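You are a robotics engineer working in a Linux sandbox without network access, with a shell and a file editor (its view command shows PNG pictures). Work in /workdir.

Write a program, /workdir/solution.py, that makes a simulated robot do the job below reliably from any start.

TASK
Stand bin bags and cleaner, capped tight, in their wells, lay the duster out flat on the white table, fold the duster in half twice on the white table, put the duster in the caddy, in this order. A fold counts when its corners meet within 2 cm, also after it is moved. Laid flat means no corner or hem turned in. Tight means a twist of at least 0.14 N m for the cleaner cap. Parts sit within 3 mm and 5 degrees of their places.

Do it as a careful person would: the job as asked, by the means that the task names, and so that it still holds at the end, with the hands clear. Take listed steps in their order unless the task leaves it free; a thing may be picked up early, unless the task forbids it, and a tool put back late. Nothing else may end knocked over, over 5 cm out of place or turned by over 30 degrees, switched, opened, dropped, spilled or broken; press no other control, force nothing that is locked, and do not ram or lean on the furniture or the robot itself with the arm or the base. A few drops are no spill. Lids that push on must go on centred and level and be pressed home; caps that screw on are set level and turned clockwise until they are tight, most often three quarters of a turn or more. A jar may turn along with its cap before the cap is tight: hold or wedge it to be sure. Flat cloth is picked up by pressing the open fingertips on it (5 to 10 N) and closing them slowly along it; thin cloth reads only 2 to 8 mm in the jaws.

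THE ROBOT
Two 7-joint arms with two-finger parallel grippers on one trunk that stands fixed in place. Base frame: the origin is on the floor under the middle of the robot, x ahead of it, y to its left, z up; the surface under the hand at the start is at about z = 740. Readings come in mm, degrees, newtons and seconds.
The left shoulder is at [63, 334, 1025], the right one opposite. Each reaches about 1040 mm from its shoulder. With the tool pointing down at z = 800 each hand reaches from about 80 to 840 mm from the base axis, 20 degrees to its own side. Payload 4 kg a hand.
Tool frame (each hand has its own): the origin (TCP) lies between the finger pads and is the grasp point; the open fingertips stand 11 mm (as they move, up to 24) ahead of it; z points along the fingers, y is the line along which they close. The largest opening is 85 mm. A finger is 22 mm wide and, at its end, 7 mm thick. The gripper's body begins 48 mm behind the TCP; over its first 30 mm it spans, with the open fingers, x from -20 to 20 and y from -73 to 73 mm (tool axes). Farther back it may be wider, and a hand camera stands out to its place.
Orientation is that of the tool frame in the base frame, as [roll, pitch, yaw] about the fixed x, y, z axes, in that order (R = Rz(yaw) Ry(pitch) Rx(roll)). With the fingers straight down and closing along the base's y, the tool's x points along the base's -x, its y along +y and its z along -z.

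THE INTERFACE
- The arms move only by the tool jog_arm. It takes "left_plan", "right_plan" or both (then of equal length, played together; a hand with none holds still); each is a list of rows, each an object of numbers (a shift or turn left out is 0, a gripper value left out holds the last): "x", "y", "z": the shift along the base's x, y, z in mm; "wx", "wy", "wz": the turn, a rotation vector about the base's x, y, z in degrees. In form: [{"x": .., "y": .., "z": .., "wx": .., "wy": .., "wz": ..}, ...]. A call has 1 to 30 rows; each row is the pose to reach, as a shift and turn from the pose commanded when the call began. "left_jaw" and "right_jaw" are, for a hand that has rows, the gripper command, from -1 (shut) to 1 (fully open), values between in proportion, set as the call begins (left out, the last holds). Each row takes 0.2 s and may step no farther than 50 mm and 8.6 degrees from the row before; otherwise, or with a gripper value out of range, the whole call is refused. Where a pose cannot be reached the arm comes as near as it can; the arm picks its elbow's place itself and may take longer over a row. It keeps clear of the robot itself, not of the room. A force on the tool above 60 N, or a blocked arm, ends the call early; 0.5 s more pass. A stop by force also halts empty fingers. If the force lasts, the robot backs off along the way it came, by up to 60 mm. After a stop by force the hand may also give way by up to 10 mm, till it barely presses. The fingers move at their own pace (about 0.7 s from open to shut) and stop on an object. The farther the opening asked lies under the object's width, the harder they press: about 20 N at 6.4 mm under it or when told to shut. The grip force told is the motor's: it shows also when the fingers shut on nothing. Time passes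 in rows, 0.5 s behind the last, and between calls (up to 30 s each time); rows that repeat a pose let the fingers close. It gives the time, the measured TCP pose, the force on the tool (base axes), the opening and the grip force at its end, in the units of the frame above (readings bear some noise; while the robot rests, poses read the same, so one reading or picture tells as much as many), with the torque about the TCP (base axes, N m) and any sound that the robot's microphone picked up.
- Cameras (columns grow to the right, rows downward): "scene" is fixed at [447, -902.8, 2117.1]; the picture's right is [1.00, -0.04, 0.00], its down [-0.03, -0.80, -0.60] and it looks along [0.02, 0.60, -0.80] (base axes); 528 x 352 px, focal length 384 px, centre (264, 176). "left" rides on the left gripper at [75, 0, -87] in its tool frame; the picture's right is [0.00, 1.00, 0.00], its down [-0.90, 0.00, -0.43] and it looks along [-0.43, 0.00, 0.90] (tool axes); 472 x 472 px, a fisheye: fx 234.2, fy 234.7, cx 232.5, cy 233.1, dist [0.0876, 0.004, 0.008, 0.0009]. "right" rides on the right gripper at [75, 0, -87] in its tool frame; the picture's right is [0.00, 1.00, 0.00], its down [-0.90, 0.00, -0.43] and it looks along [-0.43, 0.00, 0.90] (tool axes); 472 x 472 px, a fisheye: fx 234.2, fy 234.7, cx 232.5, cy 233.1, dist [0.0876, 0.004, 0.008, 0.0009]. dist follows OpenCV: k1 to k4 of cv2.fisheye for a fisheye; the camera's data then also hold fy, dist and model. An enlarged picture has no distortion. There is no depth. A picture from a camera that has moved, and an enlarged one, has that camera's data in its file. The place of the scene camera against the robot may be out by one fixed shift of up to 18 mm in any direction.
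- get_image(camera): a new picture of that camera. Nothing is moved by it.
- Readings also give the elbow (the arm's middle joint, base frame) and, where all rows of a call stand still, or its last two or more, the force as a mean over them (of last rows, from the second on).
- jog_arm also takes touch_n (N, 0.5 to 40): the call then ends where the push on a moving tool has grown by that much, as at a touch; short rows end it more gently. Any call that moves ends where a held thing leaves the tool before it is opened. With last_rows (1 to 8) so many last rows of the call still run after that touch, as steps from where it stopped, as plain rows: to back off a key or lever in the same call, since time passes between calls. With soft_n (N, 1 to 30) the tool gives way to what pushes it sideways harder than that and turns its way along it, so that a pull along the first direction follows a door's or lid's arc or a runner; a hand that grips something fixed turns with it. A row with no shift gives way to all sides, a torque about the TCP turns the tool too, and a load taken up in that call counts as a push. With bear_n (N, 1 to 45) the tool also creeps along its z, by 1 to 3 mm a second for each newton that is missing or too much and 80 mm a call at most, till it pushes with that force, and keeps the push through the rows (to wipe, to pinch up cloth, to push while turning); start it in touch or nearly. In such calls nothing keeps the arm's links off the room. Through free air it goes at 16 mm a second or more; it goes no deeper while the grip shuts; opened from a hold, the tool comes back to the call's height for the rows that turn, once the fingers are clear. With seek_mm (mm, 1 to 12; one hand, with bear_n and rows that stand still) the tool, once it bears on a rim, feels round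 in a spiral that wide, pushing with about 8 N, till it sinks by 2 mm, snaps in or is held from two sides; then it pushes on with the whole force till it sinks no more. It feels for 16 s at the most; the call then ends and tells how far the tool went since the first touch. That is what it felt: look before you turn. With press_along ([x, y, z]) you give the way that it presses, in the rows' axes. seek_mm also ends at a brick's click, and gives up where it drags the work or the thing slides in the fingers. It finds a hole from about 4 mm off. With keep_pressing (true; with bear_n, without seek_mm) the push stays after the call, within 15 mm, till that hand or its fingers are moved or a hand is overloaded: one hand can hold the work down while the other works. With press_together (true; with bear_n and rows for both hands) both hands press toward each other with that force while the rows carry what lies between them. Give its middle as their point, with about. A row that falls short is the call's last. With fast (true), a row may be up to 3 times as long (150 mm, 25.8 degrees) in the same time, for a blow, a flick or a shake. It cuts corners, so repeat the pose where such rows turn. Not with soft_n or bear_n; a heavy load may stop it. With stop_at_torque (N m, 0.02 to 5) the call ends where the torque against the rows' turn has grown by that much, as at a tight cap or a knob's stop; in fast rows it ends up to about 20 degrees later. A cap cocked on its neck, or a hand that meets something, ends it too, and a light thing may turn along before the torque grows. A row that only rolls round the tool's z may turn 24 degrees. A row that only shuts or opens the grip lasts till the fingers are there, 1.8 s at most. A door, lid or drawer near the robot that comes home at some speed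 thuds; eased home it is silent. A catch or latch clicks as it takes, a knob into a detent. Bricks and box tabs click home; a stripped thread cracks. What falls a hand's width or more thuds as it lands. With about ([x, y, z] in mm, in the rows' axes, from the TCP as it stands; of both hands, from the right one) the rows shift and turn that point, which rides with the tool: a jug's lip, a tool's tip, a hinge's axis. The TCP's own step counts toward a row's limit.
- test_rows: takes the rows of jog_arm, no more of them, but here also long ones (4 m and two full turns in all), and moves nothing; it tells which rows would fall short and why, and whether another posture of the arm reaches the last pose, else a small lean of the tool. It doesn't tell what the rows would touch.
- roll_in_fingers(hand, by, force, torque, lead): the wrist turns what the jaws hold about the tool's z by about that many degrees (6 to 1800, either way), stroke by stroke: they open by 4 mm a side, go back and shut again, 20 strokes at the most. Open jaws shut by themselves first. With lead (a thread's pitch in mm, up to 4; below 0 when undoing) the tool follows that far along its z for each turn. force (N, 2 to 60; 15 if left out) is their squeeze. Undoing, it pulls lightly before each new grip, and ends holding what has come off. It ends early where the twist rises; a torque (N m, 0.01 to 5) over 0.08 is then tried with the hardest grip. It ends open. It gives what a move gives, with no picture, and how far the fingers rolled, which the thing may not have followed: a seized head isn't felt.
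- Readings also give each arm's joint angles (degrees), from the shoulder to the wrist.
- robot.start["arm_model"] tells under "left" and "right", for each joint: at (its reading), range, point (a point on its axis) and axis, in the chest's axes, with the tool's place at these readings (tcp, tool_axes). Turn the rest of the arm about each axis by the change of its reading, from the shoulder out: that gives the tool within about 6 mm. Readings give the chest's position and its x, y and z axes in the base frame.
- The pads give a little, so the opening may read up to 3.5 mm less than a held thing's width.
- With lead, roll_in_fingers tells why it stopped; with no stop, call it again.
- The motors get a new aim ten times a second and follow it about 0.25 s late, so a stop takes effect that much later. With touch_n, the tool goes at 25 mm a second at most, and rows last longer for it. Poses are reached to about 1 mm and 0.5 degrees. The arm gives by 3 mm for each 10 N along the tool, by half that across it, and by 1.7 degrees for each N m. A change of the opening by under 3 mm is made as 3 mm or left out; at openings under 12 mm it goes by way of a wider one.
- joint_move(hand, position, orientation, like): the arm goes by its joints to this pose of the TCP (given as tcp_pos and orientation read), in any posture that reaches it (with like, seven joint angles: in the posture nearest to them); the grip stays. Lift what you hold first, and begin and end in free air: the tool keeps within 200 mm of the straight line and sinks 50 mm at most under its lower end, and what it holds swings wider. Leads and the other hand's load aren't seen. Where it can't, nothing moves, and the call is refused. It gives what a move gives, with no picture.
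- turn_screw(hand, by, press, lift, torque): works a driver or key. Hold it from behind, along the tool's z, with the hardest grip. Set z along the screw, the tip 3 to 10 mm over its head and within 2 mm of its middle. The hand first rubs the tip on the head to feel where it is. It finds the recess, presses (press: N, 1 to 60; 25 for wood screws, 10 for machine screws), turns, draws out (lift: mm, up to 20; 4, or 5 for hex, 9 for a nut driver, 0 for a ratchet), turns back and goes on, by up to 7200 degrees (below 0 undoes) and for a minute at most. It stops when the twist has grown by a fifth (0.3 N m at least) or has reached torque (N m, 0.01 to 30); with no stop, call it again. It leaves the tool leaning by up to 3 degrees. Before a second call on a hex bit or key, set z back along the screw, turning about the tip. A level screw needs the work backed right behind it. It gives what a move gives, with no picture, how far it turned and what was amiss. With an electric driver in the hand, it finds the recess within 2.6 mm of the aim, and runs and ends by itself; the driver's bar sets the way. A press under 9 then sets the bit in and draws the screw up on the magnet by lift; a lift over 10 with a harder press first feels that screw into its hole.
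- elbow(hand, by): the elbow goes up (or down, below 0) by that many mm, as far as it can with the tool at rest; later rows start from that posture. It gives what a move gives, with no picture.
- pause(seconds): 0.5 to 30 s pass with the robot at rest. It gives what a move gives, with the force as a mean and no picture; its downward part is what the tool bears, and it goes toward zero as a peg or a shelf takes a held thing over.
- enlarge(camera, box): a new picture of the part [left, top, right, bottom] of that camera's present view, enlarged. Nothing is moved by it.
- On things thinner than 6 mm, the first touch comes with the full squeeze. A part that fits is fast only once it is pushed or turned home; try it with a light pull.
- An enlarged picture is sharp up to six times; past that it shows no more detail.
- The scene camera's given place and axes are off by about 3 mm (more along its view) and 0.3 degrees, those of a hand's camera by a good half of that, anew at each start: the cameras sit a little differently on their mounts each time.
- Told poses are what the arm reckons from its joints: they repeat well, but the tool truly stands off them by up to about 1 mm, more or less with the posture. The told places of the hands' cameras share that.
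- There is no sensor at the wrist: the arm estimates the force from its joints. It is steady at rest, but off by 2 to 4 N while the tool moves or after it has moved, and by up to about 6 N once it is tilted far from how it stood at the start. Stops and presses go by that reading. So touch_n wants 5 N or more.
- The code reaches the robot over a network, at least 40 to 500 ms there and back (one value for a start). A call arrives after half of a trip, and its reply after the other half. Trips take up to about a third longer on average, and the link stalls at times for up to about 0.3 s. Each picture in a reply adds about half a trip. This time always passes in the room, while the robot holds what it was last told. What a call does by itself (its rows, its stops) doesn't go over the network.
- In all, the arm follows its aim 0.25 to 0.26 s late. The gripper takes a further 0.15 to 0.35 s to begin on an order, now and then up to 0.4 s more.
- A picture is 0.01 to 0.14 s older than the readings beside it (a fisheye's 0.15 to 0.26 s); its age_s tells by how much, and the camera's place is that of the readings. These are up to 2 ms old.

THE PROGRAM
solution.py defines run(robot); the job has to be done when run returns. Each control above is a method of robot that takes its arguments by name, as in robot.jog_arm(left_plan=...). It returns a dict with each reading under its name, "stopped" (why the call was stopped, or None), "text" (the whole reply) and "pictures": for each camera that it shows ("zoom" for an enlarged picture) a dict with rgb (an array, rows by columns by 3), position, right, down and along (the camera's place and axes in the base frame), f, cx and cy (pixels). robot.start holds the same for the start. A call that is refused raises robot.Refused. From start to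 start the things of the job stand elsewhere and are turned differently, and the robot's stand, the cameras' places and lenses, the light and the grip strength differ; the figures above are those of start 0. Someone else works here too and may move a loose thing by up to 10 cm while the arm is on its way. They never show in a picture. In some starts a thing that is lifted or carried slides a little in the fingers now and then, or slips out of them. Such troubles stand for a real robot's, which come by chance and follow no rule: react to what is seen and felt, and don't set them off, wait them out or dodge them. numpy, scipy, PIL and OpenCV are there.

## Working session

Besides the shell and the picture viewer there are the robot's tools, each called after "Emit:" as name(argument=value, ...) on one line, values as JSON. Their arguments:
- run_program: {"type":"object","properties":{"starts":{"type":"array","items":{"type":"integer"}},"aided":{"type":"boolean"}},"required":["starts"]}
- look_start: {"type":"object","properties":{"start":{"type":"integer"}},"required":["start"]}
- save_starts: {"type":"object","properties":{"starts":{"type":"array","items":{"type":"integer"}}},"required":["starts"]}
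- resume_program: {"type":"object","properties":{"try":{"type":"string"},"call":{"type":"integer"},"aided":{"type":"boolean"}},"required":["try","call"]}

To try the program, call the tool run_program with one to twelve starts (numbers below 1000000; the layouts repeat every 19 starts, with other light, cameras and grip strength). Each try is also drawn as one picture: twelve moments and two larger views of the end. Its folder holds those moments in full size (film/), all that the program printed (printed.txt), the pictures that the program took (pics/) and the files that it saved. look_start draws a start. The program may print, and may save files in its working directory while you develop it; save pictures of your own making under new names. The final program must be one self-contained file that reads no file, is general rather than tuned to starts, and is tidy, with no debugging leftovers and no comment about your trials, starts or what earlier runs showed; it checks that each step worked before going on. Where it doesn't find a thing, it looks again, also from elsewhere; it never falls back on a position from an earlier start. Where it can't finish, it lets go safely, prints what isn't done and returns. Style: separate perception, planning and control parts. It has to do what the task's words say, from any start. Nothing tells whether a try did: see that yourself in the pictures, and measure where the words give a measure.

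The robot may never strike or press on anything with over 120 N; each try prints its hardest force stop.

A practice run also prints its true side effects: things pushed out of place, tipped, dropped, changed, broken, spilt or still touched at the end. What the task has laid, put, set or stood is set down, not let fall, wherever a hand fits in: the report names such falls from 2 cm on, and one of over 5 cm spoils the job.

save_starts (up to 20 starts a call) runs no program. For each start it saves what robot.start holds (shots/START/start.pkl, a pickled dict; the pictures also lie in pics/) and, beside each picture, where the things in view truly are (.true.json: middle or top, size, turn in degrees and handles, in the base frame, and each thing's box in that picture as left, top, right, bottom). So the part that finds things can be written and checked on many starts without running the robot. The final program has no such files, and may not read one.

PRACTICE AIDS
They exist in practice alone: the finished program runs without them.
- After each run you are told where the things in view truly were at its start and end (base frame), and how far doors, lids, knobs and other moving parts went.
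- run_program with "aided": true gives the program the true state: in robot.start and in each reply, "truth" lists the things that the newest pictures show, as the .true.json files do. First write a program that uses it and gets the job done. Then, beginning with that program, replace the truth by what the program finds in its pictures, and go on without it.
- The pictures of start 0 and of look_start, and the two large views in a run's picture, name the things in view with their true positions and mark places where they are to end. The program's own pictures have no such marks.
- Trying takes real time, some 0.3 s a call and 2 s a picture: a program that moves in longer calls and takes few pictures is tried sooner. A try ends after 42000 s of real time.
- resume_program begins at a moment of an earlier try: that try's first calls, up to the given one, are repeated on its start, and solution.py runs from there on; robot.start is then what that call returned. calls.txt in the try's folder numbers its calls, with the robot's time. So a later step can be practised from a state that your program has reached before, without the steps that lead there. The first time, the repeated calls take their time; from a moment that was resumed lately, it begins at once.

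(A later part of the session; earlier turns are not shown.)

```bash
cd /workdir && ls && wc -l src/*.py dev/*.py tmp/trials.py && cat solution.py && cat tmp/trials.py && ls runs | tail -15
```

```text
dev
mont.py
pics
runs
shots
solution.py
src
start0
tmp
   144 src/a_geometry.py
   293 src/b_vision.py
   163 src/c_cloth_vision.py
   177 src/e_planning.py
   280 src/f_cloth_planning.py
   168 src/g_control.py
   449 src/h_things.py
   291 src/i_duster.py
   264 dev/common.py
    36 dev/devrig.py
     8 dev/evo.py
    84 dev/exp1.py
   107 dev/exp2.py
   110 dev/exp3.py
    61 dev/exp4.py
    19 dev/exp5.py
    31 dev/exp6.py
    10 dev/head.py
    53 dev/job.py
   149 dev/lib.py
     9 dev/mont.py
    24 dev/pinches.py
    25 dev/viz.py
     3 tmp/trials.py
  2958 total
import sys; sys.path.insert(0,'/workdir/dev')
from exp6 import run
exec(open('/workdir/dev/job.py').read())
start1((470,0)); c=fo.lay_flat(); set_ids(); spy.say('START',ids,shear())
c=fo.smooth(c); s=fo.fold_first(c); p=fo.fold_second(s)
069_start1
070_start1
071_start1
072_start1
073_start1
074_start1
075_start1
076_start1
077_start1
078_start1
079_start1
080_start1
081_start1
082_start1
083_start1
```

```bash
cd /workdir && cat src/i_duster.py
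```

```text
# ----------------------------------------------------------------------
# The duster
# ----------------------------------------------------------------------

class ClothHands:
    """Looks at the duster, pinches it and lets it go."""

    def __init__(self, rig, scene):
        self.rig, self.scene = rig, scene
        self.centre = flat_middle(scene.table, scene.caddy) + vec(60, 280)

    def rest(self, *hands):
        for hand in hands:
            pose = self.rig.pose(hand)
            if norm(pose.point - REST[hand].point) > 20:
                self.rig.insist({hand: pose.at(max(pose.point[2], CLEAR_Z))}, opening=FULLY_OPEN)
                self.rig.unwind(hand, REST[hand])

    def look(self, z=TABLE_Z + 4, distance=400):
        """A sharp view of the whole duster from above its middle."""
        rig, table = self.rig, self.scene.table
        spots = [table.low + spot for spot in vec((200, 650), (250, 950), (250, 300), (400, 650))]
        for _ in range(9):
            hand = "left" if self.centre[1] > table.low[1] + 760 else "right"
            self.rest(other(hand))
            rig.insist({hand: rig.pose(hand).at(max(rig.point(hand)[2], CLEAR_Z))}, opening=FULLY_OPEN)
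            rig.unwind(hand, overhead_pose(hand, at_height(self.centre, z), distance))
            rig.stay([hand], 1)
            outline = ClothView([rig.picture(hand)], (table.low + table.high) / 2, TABLE_SIZE / 2 + 30, z, 2).outline()
            if len(outline) < 100:
                if not spots:
                    break
                self.centre = spots.pop(0)
                continue
            low, high = outline.min(0) - 15, outline.max(0) + 15
            seen_from, self.centre = self.centre, (low + high) / 2
            if norm(self.centre - seen_from) < 80:
                counts = np.ceil((high - low) / 200).astype(int)
                half = (high - low) / counts / 2
                tiles = [rig.close_up(hand, at_height(low + half * (2 * vec(*tile) + 1), z), half + 6)
                         for tile in np.ndindex(*counts)]
                return ClothView([tile for tile in tiles if tile], self.centre, (high - low) / 2, z, 0.7)
        raise Lost("the duster was not found on the table")

    def hover(self, pinches):
        rig = self.rig
        opening = max(pinch.stack.opening for pinch in pinches.values())
        self.rest(*(hand for hand in HANDS if hand not in pinches))
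        ways = {hand: [pinch.start.at(CLEAR_Z), pinch.start.shifted(z=55)] for hand, pinch in pinches.items()}
        if not rig.move(ways, opening=opening, hold=1):
            raise Trouble("the hands did not get over the duster")

    def pinch(self, pinches, force=7):
        """Press the open fingertips on the duster and close them along it, the inner ones staying put."""
        rig = self.rig
        stack = next(iter(pinches.values())).stack
        rig.move({hand: pinch.start for hand, pinch in pinches.items()}, step=20)
        rig.bear(pinches, force)
        for share in (0.66, 0.33, 0):
            width = stack.ridge + (stack.opening - stack.ridge) * share
            self._slide(pinches, width, width if share else 0, force)
        rig.move({hand: rig.pose(hand).shifted(*pinch.inward * 4, 12) for hand, pinch in pinches.items()}, step=12)
        self.check_hold(pinches)

    def _slide(self, pinches, width, opening, force, shares=(0.15, 0.6, 1)):
        goals = {}
        for hand, pinch in pinches.items():
            now, was = self.rig.pose(hand), self.rig.opening(hand)
            fingertips = now.backed(-tips_ahead(was)).point[2] + was / 2 * math.sin(math.radians(now.lean @ pinch.inward))
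            goals[hand] = [now.toward(pinch.pose(width, fingertips), share) for share in shares]
        self.rig.move(goals, opening=opening, bear_n=force, press_along=[0, 0, -1])

    def check_hold(self, hands):
        if min(self.rig.opening(hand) for hand in hands) < 1.8:
            raise Trouble("the duster is not between the fingers")

    def carry(self, ways, step):
        arrived = self.rig.move(ways, step=step, hold=1)
        self.check_hold(ways)
        if not arrived:
            raise Trouble("the duster could not be carried all the way")

    def release(self, outward, stack, opening, force=5):
        """Pin the duster under one finger of each hand while the other one opens `outward`."""
        rig = self.rig
        rig.bear(outward, force)
        pins = {}
        for hand, way in outward.items():
            pose = rig.pose(hand)
            tips = pose.backed(-tips_ahead(0)).point[:2]
            pins[hand] = Pinch(hand, tips - way * rig.opening(hand) / 2, -way, pose.yaw, stack,
                               tilt=pose.lean @ left_of(-way))
        for width in np.linspace(stack.ridge, opening, 4)[1:]:
            self._slide(pins, width, width, force, shares=(0, 0.5, 1))
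        rig.move({hand: rig.pose(hand).shifted(z=15) for hand in outward}, step=8)
        rig.insist({hand: rig.pose(hand).shifted(z=60) for hand in outward}, step=20)

    def slip_out(self, opening, way):
        """Open the left hand a little and draw it level out from under what it held."""
        rig = self.rig
        rig.move({"left": rig.pose("left").shifted(z=7)}, opening=opening, hold=2)
        rig.insist({"left": rig.pose("left").shifted(*way, 7)}, step=9)
        rig.insist({"left": rig.pose("left").shifted(*way * 0.4, 90)})

    def stroke(self, strokes, opening, yaws, turn=0.0, step=14):
        """Press the fingertips on the duster and slide them along, given as {hand: (place, shift)}."""
        rig = self.rig

        def over(hand, share, z):
            place, shift = strokes[hand]
            return tips_pose(hand, at_height(place + shift * share, z), yaws[hand] + turn * share, opening=opening)

        self.rest(*(hand for hand in HANDS if hand not in strokes))
        rig.insist({hand: [rig.pose(hand).at(CLEAR_Z), over(hand, 0, CLEAR_Z), over(hand, 0, TABLE_Z + 55)]
                    for hand in strokes}, opening=opening)
        rig.move({hand: over(hand, 0, TABLE_Z + 20) for hand in strokes}, step=10)
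        rig.bear(strokes, 5.5)
        heights = {hand: rig.pose(hand).backed(-tips_ahead(opening)).point[2] for hand in strokes}
        rig.move({hand: [over(hand, share, z) for share in (0.03, 0.25, 0.5, 0.75, 0.97, 1)]
                  for hand, z in heights.items()}, step=step, bear_n=5.5, press_along=[0, 0, -1])
        rig.insist({hand: [rig.pose(hand).shifted(z=rise) for rise in (15, 100)] for hand in strokes}, step=[8, 40])

    def clamp(self, grip, opening, thickness):
        """Bring the left hand level round an overhanging edge and shut it; check that it holds all layers."""
        rig, inward = self.rig, unit(grip.lean)
        around = grip.shifted(*inward * (12 if opening < 70 else 0), -5)
        before = around.shifted(*inward * -62)
        self.rest("right")
        rig.move({"left": [replace(before.shifted(z=130), lean=grip.lean * 0.6), before.shifted(z=60), before]},
                 opening=opening, hold=1)
        if rig.move({"left": around}, step=12, hold=1, touch_n=10):
            rig.move({"left": around.toward(grip, 0.8)}, opening=0.55 * opening, hold=2)
            rig.move({"left": grip}, opening=0, hold=3)
            if thickness[0] < rig.opening("left") < thickness[1]:
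                return
            rig.stay(["left"], 2, opening=0.55 * opening)
        rig.insist({"left": before})
        raise Trouble("the left hand did not close on the duster's overhanging edge")

    def let_go(self):
        """Set down whatever the hands still hold of the duster, and take them away."""
        rig = self.rig
        for hand in HANDS:
            pose = rig.pose(hand)
            if 1 < rig.opening(hand) < 25 and pose.point[2] > TABLE_Z + 60:
                over_caddy = self.scene.caddy.gap(pose.point) < 40
                rig.move({hand: pose.at(TABLE_Z + (85 if over_caddy else 50))}, step=25)
        for hand in HANDS:
            if rig.opening(hand) < 25:
                rig.stay([hand], 2, opening=50)
        self.rest(*HANDS)


class Folding:
    """Lays the duster out flat, folds it twice and puts it in the caddy's tray."""

    def __init__(self, rig, scene):
        self.rig, self.scene = rig, scene
        self.hands = ClothHands(rig, scene)
        self.chance = np.random.default_rng(0)

    # Laying out

    def lay_flat(self):
        """Shake the duster out till it lies flat where it can be folded; return its corners."""
        table, caddy = self.scene.table, self.scene.caddy
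        middle = flat_middle(table, caddy)
        for _ in range(24):
            view = self.hands.look()
            corners = view.flat_corners()
            if corners is not None and self._foldable(corners, middle):
                return corners
            try:
                spread = plan_spread(view.hem_runs(), table, caddy, self.chance)
                if spread:
                    self._spread(spread, middle)
                else:
                    self._trail(plan_trail(view, table, caddy, self.chance), middle)
            except Trouble as trouble:
                print(f"Trouble: {trouble}.")
                self.hands.let_go()
        raise Trouble("the duster did not come to lie flat")

    def _foldable(self, corners, middle):
        return (norm(corners.mean(0) - middle) < 40 and abs(heading(corners[1] - corners[0])) < 12
                and self.scene.caddy.gap(corners).min() > 25 and self.scene.table.holds(corners, 4).all())

    def _spread(self, spread, middle):
        hands = self.hands
        hands.hover(spread.pinches)
        hands.pinch(spread.pinches)
        hands.carry(spread.ways(middle), step=[30] + [40] * 5 + [25] * 3)
        hands.centre = middle
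        hands.release({hand: vec(-spread.side, 0) for hand in HANDS}, SINGLE, 60)

    def _trail(self, plan, middle):
        if plan is None:
            raise Trouble("no edge of the duster is within reach")
        hands, (pinch, turn) = self.hands, plan
        hands.hover({"left": pinch})
        hands.pinch({"left": pinch})
        hands.carry({"left": trail_way(pinch, turn, middle)}, step=[30, 45, 45, 30, 25])
        hands.centre = middle + vec(-20, 70)
        hands.release({"left": -direction(heading(pinch.inward) + turn)}, SINGLE, 60)

    def smooth(self, corners):
        """Pull the flat duster taut from corner to corner; return where its corners then are."""
        for strokes in smoothing_strokes(corners):
            yaws = {hand: yaw_closing_along(hand, place, left_of(shift)) for hand, (place, shift) in strokes.items()}
            self.hands.stroke(strokes, 20, yaws, step=3)
        corners = self.hands.look().flat_corners(least_area=0.93)
        if corners is None:
            raise Trouble("the duster does not lie flat after smoothing")
        return corners

    # Folding

    def fold_first(self, corners):
        """Lift the duster by its middle line and lay it down double; return the strip that this makes."""
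        hands, pinches = self.hands, ridge_pinches(corners)
        edge = strip_edge(self.scene.table, self.scene.caddy)
        hands.hover(pinches)
        hands.pinch(pinches)
        hands.carry(ridge_ways(pinches, edge), step=[25, 25] + [18] * 6)
        hands.centre = edge - vec(DUSTER_SIDE / 4, 0)
        hands.release({hand: vec(-1, 0) for hand in HANDS}, RIDGE, 50)
        return self.inspect(2, TABLE_Z)

    def fold_second(self, strip):
        """Take the strip's left end at the table's edge and turn it over onto the right one."""
        hands = self.hands
        strip = self._draw_to_left_edge(strip)
        grip, *arch = flip_way(strip, self.scene.table)
        hands.clamp(grip, 60, (3.6, 12))
        hands.carry({"left": arch}, step=25)
        hands.centre = strip.middle - strip.left * DUSTER_SIDE / 4
        hands.slip_out(26, unit(arch[-1].lean) * -47)
        return self.inspect(4, TABLE_Z)

    def _draw_to_left_edge(self, strip):
        hands = self.hands
        for _ in range(4):
            end = (strip.corner(1, 1) * 2 + strip.corner(-1, 1)) / 3
            shift = vec(0, self.scene.table.high[1] + OVERHANG - end[1])
            if abs(shift[1]) < 6:
                return strip
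            place = strip.middle + strip.left * (88 if shift[1] > 0 else -60)
            hands.stroke({"left": (place, shift + np.sign(shift) * 3)}, 70, {"left": 270.0})
            hands.centre = strip.middle + shift
            strip = self.inspect(2, TABLE_Z)
        raise Trouble("the duster did not slide to the table's left edge")

    def inspect(self, layers, floor_z):
        return Folded(self.hands.look(floor_z + 4 * layers, 400 if layers == 2 else 300))

    # Into the tray

    def put_in_tray(self, pack):
        """Take the pack by its four corners at the table's edge and lay it in the tray."""
        hands, scene = self.hands, self.scene
        scene.locate_caddy()
        pack = self._slide_to_near_edge(self._turn_round(pack))
        place = vec(scene.table.low[0] - 17, pack.corner(-1, 1)[1] - 36)
        hands.clamp(clamp_pose(at_height(place, TABLE_Z + 9), 68), 76, (7.3, 20))
        hands.carry({"left": tray_way(place, scene.caddy)}, step=[20] * 4 + [35, 20] + [15] * 5)
        hands.centre = scene.caddy.tray
        hands.slip_out(36, unit(self.rig.pose("left").lean) * -52)
        return self.inspect(4, CADDY_FLOOR_Z)

    def _turn_round(self, pack):
        """Turn the pack half round on the table, so that its open corner comes to the near left."""
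        goal = overhang_place(self.scene.table) + vec(0, -DUSTER_SIDE / 4)
        goal[0] = max(self.scene.table.low[0] + 125, 400)
        self.hands.stroke({"left": (pack.middle, goal - pack.middle)}, 70, {"left": 270.0}, turn=-180 - pack.skew)
        self.hands.centre = goal
        return self.inspect(4, TABLE_Z)

    def _slide_to_near_edge(self, pack):
        hands = self.hands
        goal = overhang_place(self.scene.table) + pack.size * vec(0.5, -0.5)
        depth = pack.size[0]
        for _ in range(4):
            shift = goal - pack.middle - vec(pack.size[0] - depth, 0) / 2
            if abs(shift[0]) < 7 and abs(shift[1]) < 30 and abs(pack.skew) < 6:
                return pack
            hands.stroke({"left": (pack.middle, shift)}, 60, {"left": 180.0}, turn=-pack.skew)
            hands.centre = goal
            pack = self.inspect(4, TABLE_Z)
        raise Trouble("the folded duster did not slide to the table's near edge")
```

```bash
cd /workdir && cat src/f_cloth_planning.py
```

```text
# ----------------------------------------------------------------------
# Pinches on the duster
# ----------------------------------------------------------------------

@dataclass(frozen=True)
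class Stack:
    """How so many layers are pinched.

    The inner finger presses on them `bite` in from their edge.  The outer one, lower by `drop`,
    sweeps the edge in till it stands between the pads as a ridge about `ridge` wide.
    """
    layers: int
    bite: float
    drop: float
    ridge: float

    @property
    def opening(self):
        return self.bite + 8

    @property
    def top(self):
        return TABLE_Z + 2 + 4 * self.layers


SINGLE, DOUBLE = Stack(1, 44, 0, 6), Stack(2, 54, 4, 10)
CORNER_INSET = 22.0


@dataclass(frozen=True)
class Pinch:
    """A hand's pinch with its inner finger on `pin`; `inward` points from the outer finger to it."""
    hand: str
    pin: np.ndarray
    inward: np.ndarray
    yaw: float
    stack: Stack = SINGLE
    tilt: float = 0.0
    centred: bool = False

    @staticmethod
    def on_edge(hand, edge, inward, yaw=None, stack=SINGLE):
        yaw = yaw_closing_along(hand, edge, inward) if yaw is None else yaw
        return Pinch(hand, edge + inward * stack.bite, inward, yaw, stack)

    def pose(self, opening, z):
        """The pose at that opening, with the inner fingertip on the pin at the height z."""
        lean = math.asin(min(self.stack.drop / (opening + 7), 0.38))
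        to_middle = np.append(self.inward * math.cos(lean), math.sin(lean)) * -opening / 2 * (not self.centred)
        return Pose(at_height(self.pin, z) + to_middle, self.yaw,
                    self.inward * math.degrees(lean) + left_of(self.inward) * self.tilt).backed(tips_ahead(opening))

    @property
    def start(self):
        return self.pose(self.stack.opening, self.stack.top)

    def possible(self, table, caddy, most_strain=6):
        return (table.holds(self.pin - self.inward * self.stack.bite, 6)
                and abs(self.yaw - easy_yaw(self.hand, self.pin)) < 160
                and clearance(self.start, self.stack.opening, {}, caddy) > 4
                and strain(self.hand, self.start) <= most_strain)


def flat_middle(table, caddy):
    """Where the duster is laid out: beside the caddy and as near as both hands work well."""
    return vec(max(table.low[0] + 20, 310), caddy.middle[1] + CADDY_SIZE[1] / 2 + 50) + DUSTER_SIDE / 2


def hem_point(run, distance):
    """The point so far along a line that has the cloth on its left, and the way into the cloth."""
    index = round(distance / RUN_STEP)
    inward = left_of(unit(run[min(index + 7, len(run) - 1)] - run[max(index - 7, 0)]))
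    return run[index] + inward * 2, inward


def run_length(run):
    return (len(run) - 1) * RUN_STEP


@dataclass
class Spread:
    """Two pinches on one hem, `span` apart along it; the cloth is to trail toward `side` * x."""
    pinches: dict
    span: float
    side: int

    @property
    def chord(self):
        return self.pinches["left"].pin - self.pinches["right"].pin

    @property
    def turn(self):
        return wrap(90 - heading(self.chord))

    def end_yaw(self, hand):
        pinch = self.pinches[hand]
        return pinch.yaw + self.turn + wrap(heading(vec(self.side, 0)) - heading(pinch.inward) - self.turn)

    def spare_room(self, middle):
        """The gap between the hands where they are nearest; none if a wrist would come to its end."""
        room = min(norm(self.chord), self.span)
        for hand, way in zip(HANDS, (1, -1)):
            if abs(self.end_yaw(hand) - easy_yaw(hand, middle + vec(-100, way * 100))) > 160:
                return 0.0
            room -= 55 if direction(self.end_yaw(hand) + 180)[1] * way > 0 else 100
        return room

    def ways(self, middle):
        """Lift the duster till it hangs from the taut hem, then lay it down, drawing it along."""
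        bite = SINGLE.bite
        end = middle + vec(self.side * (bite - DUSTER_SIDE / 2), (DUSTER_SIDE - 2 * CORNER_INSET - self.span) / 4)
        start = (self.pinches["left"].pin + self.pinches["right"].pin) / 2
        hung = end + vec(self.side * (DUSTER_SIDE - 6), 0)
        ways = {}
        for hand, way in zip(HANDS, (1, -1)):
            yaw, end_yaw = self.pinches[hand].yaw, self.end_yaw(hand)
            ways[hand] = []
            for share, height in ((0, 70), (0.2, 170), (0.4, 240), (0.6, 290), (0.8, 330), (1, 330)):
                width = norm(self.chord) + (self.span - 3 - norm(self.chord)) * share
                aside = direction(heading(self.chord) + self.turn * share) * way * width / 2
                tips = at_height(start + (hung - start) * share + aside, TABLE_Z + height)
                ways[hand].append(tips_pose(hand, tips, yaw + (end_yaw - yaw) * share))
            for place, height in ((hung, 255), (end + vec(self.side * 76, 0), 36), (end, 10)):
                ways[hand].append(tips_pose(hand, at_height(place + aside, TABLE_Z + height), end_yaw))
        return ways


def plan_spread(runs, table, caddy, chance):
    """The widest two-handed hold on one of the hems; None if none is wide enough."""
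    middle = flat_middle(table, caddy)
    best, best_worth = None, 0.0
    for run in runs:
        luck = chance.uniform(0, 25)
        for insets in product(CORNER_INSET + 2 + vec(0, 25, 50, 80), repeat=2):
            span = run_length(run) - sum(insets)
            if span < 125 or span > DUSTER_SIDE - 30 or span + luck < best_worth:
                continue
            ends = [hem_point(run, insets[0]), hem_point(run, run_length(run) - insets[1])]
            for side, *flips in product((1, -1), (0, 180, -180), (0, 180, -180)):
                spread = Spread({hand: Pinch.on_edge(hand, *end, yaw_closing_along(hand, *end) + flip)
                                 for hand, end, flip in zip(HANDS, ends[::side], flips)}, span, side)
                room = spread.spare_room(middle)
                worth = span + luck - abs(spread.turn) / 6 - max(60 - room, 0) / 4
                if (worth > best_worth and room > 15 and abs(spread.turn) < 95
                        and all(pinch.possible(table, caddy) for pinch in spread.pinches.values())):
                    best, best_worth = spread, worth
    return best


def plan_trail(view, table, caddy, chance):
    """A left-handed pinch, at a corner if there is one, and the yaw at which the cloth trails from it."""
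    options = []
    for run in view.hem_runs():
        length = run_length(run)
        for tip, distance, aslant in ((run[0], CORNER_INSET, 45), (run[-1], length - CORNER_INSET, -45)):
            edge, inward = hem_point(run, distance)
            at_corner = view.corners_near(tip, direction(heading(inward) - aslant), 10)
            options.append((min(length, 120) + 100 * bool(at_corner), edge, inward, aslant, SINGLE))
    outline = view.outline()
    for distance in np.arange(20, run_length(outline) - 20, 40):
        edge, inward = hem_point(outline, distance)
        options.append((norm(edge - outline.mean(0)) / 4, edge, inward, 0, DOUBLE))
    for _, edge, inward, aslant, stack in sorted(options, key=lambda option: chance.uniform(0, 70) - option[0]):
        turn = wrap(-90 + aslant - heading(inward))
        pinch = Pinch.on_edge("left", edge, inward, yaw_closing_along("left", edge, inward, turn), stack)
        if pinch.possible(table, caddy, most_strain=15):
            return pinch, turn
    return None


def trail_way(pinch, turn, middle):
    """Lift the duster till it hangs free, then lay it down, drawing it away from the caddy."""
    x = middle[0] - 20
    stops = [(x, middle[1] + 60, 330), (x, middle[1] - 110, 420), (x, middle[1] + 140, 90), (x, middle[1] + 230, 10)]
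    return ([tips_pose("left", at_height(pinch.pin, TABLE_Z + 110), pinch.yaw)]
            + [tips_pose("left", vec(x, y, TABLE_Z + height), pinch.yaw + turn) for x, y, height in stops])


# ----------------------------------------------------------------------
# Ways of the two folds and into the tray
# ----------------------------------------------------------------------

RIDGE = Stack(1, 36, 0, 6)
DRAPE_LEAN = 50.0
OVERHANG = 30.0
END_SKEW = 28.0
FLIP_OVERSHOOT = vec(0.0, 8.0)


def smoothing_strokes(corners):
    """Pairs of strokes, {hand: (place, shift)}, that pull the flat duster taut along each diagonal.

    The second pair pulls a little more.  That shifts the upper half to the right in the first fold,
    and so gives the lower half some of the length that it needs to go round it in the second one.
    """
    pairs = []
    for left, right, length in ((2, 0, 422), (3, 1, 450)):
        diagonal = corners[left] - corners[right]
        out, pull = unit(diagonal), np.clip(length - norm(diagonal), 6, 40) / 2
        pairs.append({"left": (corners[left] - out * 36, out * pull), "right": (corners[right] + out * 36, -out * pull)})
    return pairs


def ridge_pinches(corners):
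    """Pinches on both ends of the flat duster's middle line."""
    ends = {"left": (corners[2] + corners[3]) / 2, "right": (corners[0] + corners[1]) / 2}
    left = unit(ends["left"] - ends["right"])
    return {hand: Pinch(hand, ends[hand] - side * left * 12, -left_of(left), heading(left) + 90 + 90 * side,
                        RIDGE, centred=True)
            for hand, side in zip(HANDS, (1, -1))}


def strip_edge(table, caddy):
    """Where the middle of the open edge, the far one, is to lie after the first fold."""
    return vec(max(table.low[0] + 175, 520), flat_middle(table, caddy)[1] + 40)


def ridge_ways(pinches, edge):
    """Lift the middle line till both halves hang together, then lay them down with their ends at `edge`."""
    start = (pinches["left"].pin + pinches["right"].pin) / 2
    chord = pinches["left"].pin - pinches["right"].pin
    turn = wrap(90 - heading(chord))
    ways = {}
    for (hand, pinch), side in zip(pinches.items(), (1, -1)):
        lifted = pinch.pin + (edge - start) * vec(0, 0.4)
        ways[hand] = [tips_pose(hand, at_height(lifted, TABLE_Z + 160), pinch.yaw)]
        for along, height, lean in ((54, 150, 1), (54, 128, 1), (4, 105, 1), (-46, 75, 0.8), (-86, 40, 0.6),
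                                    (-116, 12, 0.5), (-126, 10, 0)):
            tips = at_height(edge + vec(along, side * norm(chord) / 2), TABLE_Z + height)
            ways[hand].append(tips_pose(hand, tips, pinch.yaw + turn, (lean * DRAPE_LEAN, 0)))
    return ways


def end_pose(tips, left, pitch):
    """The left hand holding the strip's end flat; at a pitch over 0 its fingers point to the right."""
    yaw = heading(left) + 90
    swing = turn_matrix(np.append(left_of(left), 0) * pitch) @ turn_matrix(np.append(left, 0) * -END_SKEW)
    return Pose.from_axes(tips, swing @ Pose(tips, yaw).axes, yaw).backed(tips_ahead(0))


def flip_way(strip, table):
    """From the grip on the strip's overhanging left end, an arch that turns this end over onto the right one."""
    corner = strip.corner(1, 1)
    start = vec((corner - strip.ahead * 52)[0], table.high[1] + 7, TABLE_Z + 5)
    depth, bite = np.array([strip.ahead, strip.left]) @ (corner - start[:2]) - FLIP_OVERSHOOT
    goal = at_height(strip.corner(1, -1) - strip.ahead * depth + strip.left * bite, TABLE_Z + 29)
    way = []
    for share in np.linspace(0, 1, 13):
        gone = (share + 1 - math.cos(math.pi * share)) / 3
        tips = start + (goal - start) * gone + vec(0, 0, 95 * math.sin(math.pi * share))
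        way.append(end_pose(tips, strip.left, 58 - 118 * ramp(share, 0, 0.85)))
    return way


def overhang_place(table):
    """Where the folded duster's open corner stands out over the table's near edge, for the left hand."""
    return vec(table.low[0] - OVERHANG, 370)


CLAMP_HEADING = -75.0


def clamp_pose(tips, lean, turn=0.0, roll=0.0):
    """The left hand, reaching in from the left with one finger over the other till it is rolled."""
    way = CLAMP_HEADING + turn
    return Pose(tips, way + 270 + roll, direction(way) * lean).backed(tips_ahead(0))


def tray_way(clamped, caddy):
    """Lift the duster by its corners till it hangs, take it over the tray and lay it down, drawing it along."""
    way = [clamp_pose(at_height(clamped + vec(x, y), TABLE_Z + height), lean, roll=roll)
           for x, y, height, lean, roll in ((3, 0, 30, 66, 8), (22, -8, 80, 60, 27), (50, -25, 130, 54, 44),
                                            (80, -45, 225, 48, 55))]
    turn = heading(caddy.to_tray) - 90
    return way + [clamp_pose(at_height(caddy.place(x - 60, y + 62), TABLE_Z + height), lean, turn, roll)
                  for x, y, height, lean, roll in ((115, -48, 225, 48, 55), (115, -48, 170, 48, 55),
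                                                   (98, -38, 138, 48, 50), (68, -22, 106, 48, 41),
                                                   (38, -10, 78, 53, 27), (12, -2, 52, 55, 11), (0, 0, 38, 55, 0))]
```

```bash
cd /workdir && cat src/a_geometry.py src/c_cloth_vision.py
```

```text
"""Pack the cleaning caddy: bin bags, capped cleaner, and the duster laid out and folded twice.

Parts: geometry, perception (pictures to places), planning (places to poses),
control (poses to robot calls) and the job itself.  Lengths are mm, angles degrees.
"""
import math
from dataclasses import dataclass, field, replace
from functools import cached_property
from itertools import product

import cv2
import numpy as np
from scipy import ndimage, optimize, signal
from scipy.spatial.transform import Rotation

# ======================================================================
# Geometry
# ======================================================================

HANDS = ("left", "right")
TABLE_Z = 740.0
TABLE_SIZE = np.array([580.0, 1200.0])
FINGERS_DOWN = np.diag([-1.0, 1.0, -1.0])


def vec(*values):
    return np.array(values, float)


def at_height(point, z):
    return vec(point[0], point[1], z)


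def norm(v):
    return float(np.linalg.norm(v))


def unit(v):
    return np.asarray(v, float) / max(norm(v), 1e-9)


def heading(v):
    return math.degrees(math.atan2(v[1], v[0]))


def direction(angle):
    return vec(math.cos(math.radians(angle)), math.sin(math.radians(angle)))


def wrap(angle, period=360.0):
    return (angle + period / 2) % period - period / 2


def cross2(a, b):
    return a[0] * b[1] - a[1] * b[0]


def left_of(v):
    return vec(-v[1], v[0])


def turn_matrix(rotvec):
    return Rotation.from_rotvec(rotvec, degrees=True).as_matrix()


def turn_between(start, end):
    return Rotation.from_matrix(end @ start.T).as_rotvec(degrees=True)


@dataclass
class Pose:
    """A tool pose: fingers down, turned by `yaw`, their tips then swung out by `lean` (x, y)."""
    point: np.ndarray
    yaw: float
    lean: np.ndarray = field(default_factory=lambda: np.zeros(2))

    @property
    def axes(self):
        swing = turn_matrix([self.lean[1], -self.lean[0], 0.0])
        return swing @ turn_matrix([0.0, 0.0, self.yaw]) @ FINGERS_DOWN

    def shifted(self, x=0.0, y=0.0, z=0.0):
        return replace(self, point=self.point + vec(x, y, z))

    def at(self, z):
        return replace(self, point=at_height(self.point, z))

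    def backed(self, distance):
        return replace(self, point=self.point - self.axes[:, 2] * distance)

    def toward(self, other, share):
        return Pose(self.point + (other.point - self.point) * share,
                    self.yaw + (other.yaw - self.yaw) * share,
                    self.lean + (other.lean - self.lean) * share)

    @staticmethod
    def from_axes(point, axes, yaw_near):
        along = axes[:, 2]
        lean = unit(along[:2]) * math.degrees(math.acos(np.clip(-along[2], -1, 1)))
        level = turn_matrix([-lean[1], lean[0], 0.0]) @ axes
        return Pose(point, yaw_near + wrap(heading(level[:, 1]) - 90 - yaw_near), lean)


class Camera:
    """Projection of one picture, pinhole or fisheye."""

    def __init__(self, data):
        self.rgb = data.get("rgb")
        self.position = np.asarray(data["position"], float)
        self.axes = np.array([data["right"], data["down"], data["along"]], float)
        self.focal = vec(data["f"], data.get("fy", data["f"]))
        self.centre = vec(data["cx"], data["cy"])
        self.dist = np.asarray(data["dist"], float) if data.get("model") == "fisheye" else None

    def _fisheye_radius(self, angle):
        return angle * (1 + sum(k * angle ** (2 * i + 2) for i, k in enumerate(self.dist)))

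    def project(self, points):
        local = (np.asarray(points, float) - self.position) @ self.axes.T
        if self.dist is None:
            scale = 1 / np.maximum(local[..., 2], 1e-6)
        else:
            radius = np.hypot(local[..., 0], local[..., 1]) + 1e-9
            scale = self._fisheye_radius(np.arctan2(radius, local[..., 2])) / radius
        return self.centre + self.focal * local[..., :2] * scale[..., None] + PIXEL_SHIFT

    def rays(self, pixels):
        flat = (np.asarray(pixels, float) - PIXEL_SHIFT - self.centre) / self.focal
        depth = np.ones(flat.shape[:-1])
        if self.dist is not None:
            radius = np.linalg.norm(flat, axis=-1) + 1e-9
            angles = np.linspace(0, 1.5, 600)
            angle = np.interp(radius, self._fisheye_radius(angles), angles)
            flat, depth = flat * (np.sin(angle) / radius)[..., None], np.cos(angle)
        rays = np.concatenate([flat, depth[..., None]], -1) @ self.axes
        return rays / np.linalg.norm(rays, axis=-1, keepdims=True)

    def slide(self, point, z):
        """The place at height z that lies on the same line of sight as `point`."""
        ray = np.asarray(point, float) - self.position
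        return self.position + ray * ((z - self.position[2]) / ray[..., 2:3])


PIXEL_SHIFT = -0.5


# ----------------------------------------------------------------------
# The duster
# ----------------------------------------------------------------------

DUSTER_SIDE = 292.0
RUN_STEP = 2.0


@dataclass
class Corner:
    """A corner of the duster: its tip, the headings of its two hems and how clearly it shows."""
    tip: np.ndarray
    hems: tuple
    score: float

    @property
    def inward(self):
        return unit(direction(self.hems[0]) + direction(self.hems[1]))


class Folded:
    """The folded duster, taken as a rectangle whose sides run about ahead and about to the left."""

    def __init__(self, view):
        self.view, self.outline = view, view.outline()
        self.skew = wrap(cv2.minAreaRect(self.outline.astype(np.float32))[2], 90)
        self.ahead, self.left = direction(self.skew), direction(self.skew + 90)
        self.size = vec(np.ptp(self.outline @ self.ahead), np.ptp(self.outline @ self.left))
        self.middle = np.mean([self.corner(*signs) for signs in product((1, -1), repeat=2)], axis=0)

    def corner(self, far, left):
        """Where the far (1) or near (-1) side and the left (1) or right (-1) side meet."""
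        x, y = self.outline @ self.ahead * far, self.outline @ self.left * left
        behind, within = x.max() - x, y.max() - y
        across = x[(behind < 40) & (within > 15) & (within < 60)]
        along = y[(within < 40) & (behind > 15) & (behind < 70)]
        return (self.ahead * far * np.median(np.append(across, x.max()))
                + self.left * left * np.median(np.append(along, y.max())))

    def tips(self, far, left):
        """The tips of the layers that show at that corner."""
        return self.view.corner_tips(self.corner(far, left), self.ahead * far + self.left * left)


class ClothView(TopView):
    """The duster's green, its dark hem and its outline in a top view."""

    def __init__(self, cameras, centre, half, z, step):
        super().__init__(cameras, centre, half, z, step)
        red, green, blue = np.moveaxis(self.blur(self.rgb, 0.7), -1, 0)
        tint = (green - np.maximum(red, blue)) / (green + 8)
        self.green = (tint > 0.13) & (red > blue - 0.12 * green) & self.seen
        self.green = self.morph(self.green, cv2.MORPH_OPEN, 3)
        around = self.morph(green, cv2.MORPH_CLOSE, 9)
        darkness = (around - green) / (around + 4)
        greyness = np.clip((0.42 - tint) / 0.2, 0, 1)
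        near_green = self.morph(self.green, cv2.MORPH_DILATE, 13)
        self.hem = np.clip((darkness - 0.12) / 0.25, 0, 1) * greyness * near_green * self.seen
        self.mask = largest_patch(self.morph(self.green | (self.hem > 0.5), cv2.MORPH_CLOSE, 5))

    @property
    def area(self):
        return self.mask.sum() * self.step ** 2

    def outline(self):
        return resampled(self.outline_of(self.mask), RUN_STEP)

    @cached_property
    def corners(self):
        """The places where two hems end in a right angle round green cloth, the clearest first."""
        seeds = self.place(np.argwhere((self.hem > 0.4) & self.morph(self.mask, cv2.MORPH_DILATE, 7)))
        if not len(seeds):
            return []
        headings = np.arange(0, 360, 6)
        spokes = np.array([direction(a) for a in headings])

        def along(image, radii):
            return self.sample(image, seeds[:, None, None] + spokes[None, :, None] * radii[:, None])

        hem = self.blur(self.morph(self.hem, cv2.MORPH_DILATE, 2), 0.6)
        stretches = along(hem, np.linspace(3, 19, 9)).reshape(len(seeds), -1, 3, 3).mean(-1)
        arm = 0.5 * (stretches.min(-1) + stretches.mean(-1))
        onward = np.roll(along(hem, np.linspace(6, 14, 4)).mean(-1), len(headings) // 2, axis=1)
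        fill = along(self.green & (self.hem < 0.3), np.linspace(8, 16, 3)).mean(-1)
        best = np.full(len(seeds), -1.0)
        best_hems = np.zeros((len(seeds), 2))
        for gap in range(10, 21):
            inside = np.mean([np.roll(fill, -k, axis=1) for k in range(4, gap - 3)], axis=0)
            score = (np.minimum(arm, np.roll(arm, -gap, axis=1)) * inside
                     - 0.5 * np.maximum(onward, np.roll(onward, -gap, axis=1))
                     - 0.25 * ((gap - 15) / 5) ** 2)
            first = score.argmax(1)
            better = score.max(1) > best
            best[better] = score.max(1)[better]
            best_hems[better] = np.stack([headings[first], headings[first] + 6 * gap], 1)[better]
        found = []
        for i in np.argsort(-best):
            if best[i] < 0.5:
                break
            if all(norm(seeds[i] - other.tip[:2]) > 6 for other in found):
                found.append(Corner(at_height(seeds[i], self.z), tuple(best_hems[i]), float(best[i])))
        return found

    def corners_near(self, place, inward, reach):
        """The tips of the clear corners within `reach` of the place that open toward `inward`."""
        return [corner.tip[:2] for corner in self.corners
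                if norm(corner.tip[:2] - place[:2]) < reach and corner.inward @ unit(inward) > 0.8]

    def flat_corners(self, least_area=0.96):
        """The four corners, anticlockwise from the near right one, if the duster lies flat; else None."""
        outline = self.outline()
        if self.area < least_area * DUSTER_SIDE ** 2 or sum(map(len, self.hem_runs())) < 0.94 * len(outline):
            return None
        turn = wrap(cv2.minAreaRect(outline.astype(np.float32))[2], 90)
        corners = []
        for inward in (direction(turn + angle) for angle in (45, 135, -135, -45)):
            corners += self.corners_near(outline[np.argmin(outline @ inward)], inward, 10)[:1]
        sides = np.linalg.norm(np.roll(corners, 1, axis=0) - corners, axis=-1)
        return np.array(corners) if len(corners) == 4 and np.abs(sides - DUSTER_SIDE).max() < 14 else None

    def corner_tips(self, near, outward):
        """Of the corners stacked near there: the uppermost one's tip, and the tips that stand out most."""
        faces = self.morph(self.green & (self.hem < 0.3) & self.mask, cv2.MORPH_OPEN, 2.5)
        tips = []
        for region, turn in ((largest_patch(faces), 0), (faces, -28), (faces, 0), (faces, 28)):
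            places = self.place(np.argwhere(region))
            nearness = np.maximum(np.linalg.norm(places - near, axis=1) - 55, 0)
            reach = places @ direction(heading(outward) + turn) - 2 * nearness
            tips.append(places[reach > reach.max() - 0.7].mean(0) + unit(outward) * 4)
        return np.array(tips)

    def hem_runs(self):
        """The stretches of hem that lie on the outline without a kink, each with the cloth on its left."""
        outline = self.outline()
        if len(outline) < 60:
            return []
        outline = ndimage.gaussian_filter1d(outline, 1.5, axis=0, mode="wrap")
        ahead, behind = np.roll(outline, -6, axis=0) - outline, outline - np.roll(outline, 6, axis=0)
        bend = np.abs(np.arctan2(cross2(behind.T, ahead.T), (behind * ahead).sum(1)))
        kink = (bend > math.radians(38)) & (bend == ndimage.maximum_filter1d(bend, 9, mode="wrap"))
        dark = self.sample(self.morph(self.hem, cv2.MORPH_DILATE, 7), outline)
        hem = ndimage.median_filter(dark, 7, mode="wrap") > 0.4
        breaks = np.flatnonzero(kink | ~hem)
        if not len(breaks):
            return []
        twice = np.vstack([outline, outline])
        ends = np.append(breaks[1:], breaks[0] + len(outline))
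        return sorted((twice[start:end + 1] for start, end in zip(breaks, ends) if end - start > 15),
                      key=len, reverse=True)


def resampled(loop, step):
    """The closed line, anticlockwise, with its points `step` apart."""
    if len(loop) < 3:
        return loop
    if cv2.contourArea(loop.astype(np.float32), oriented=True) < 0:
        loop = loop[::-1]
    loop = ndimage.gaussian_filter1d(loop, 1.5, axis=0, mode="wrap")
    loop = np.vstack([loop, loop[:1]])
    lengths = np.append(0, np.cumsum(np.linalg.norm(np.diff(loop, axis=0), axis=1)))
    return np.column_stack([np.interp(np.arange(0, lengths[-1], step), lengths, part) for part in loop.T])
```

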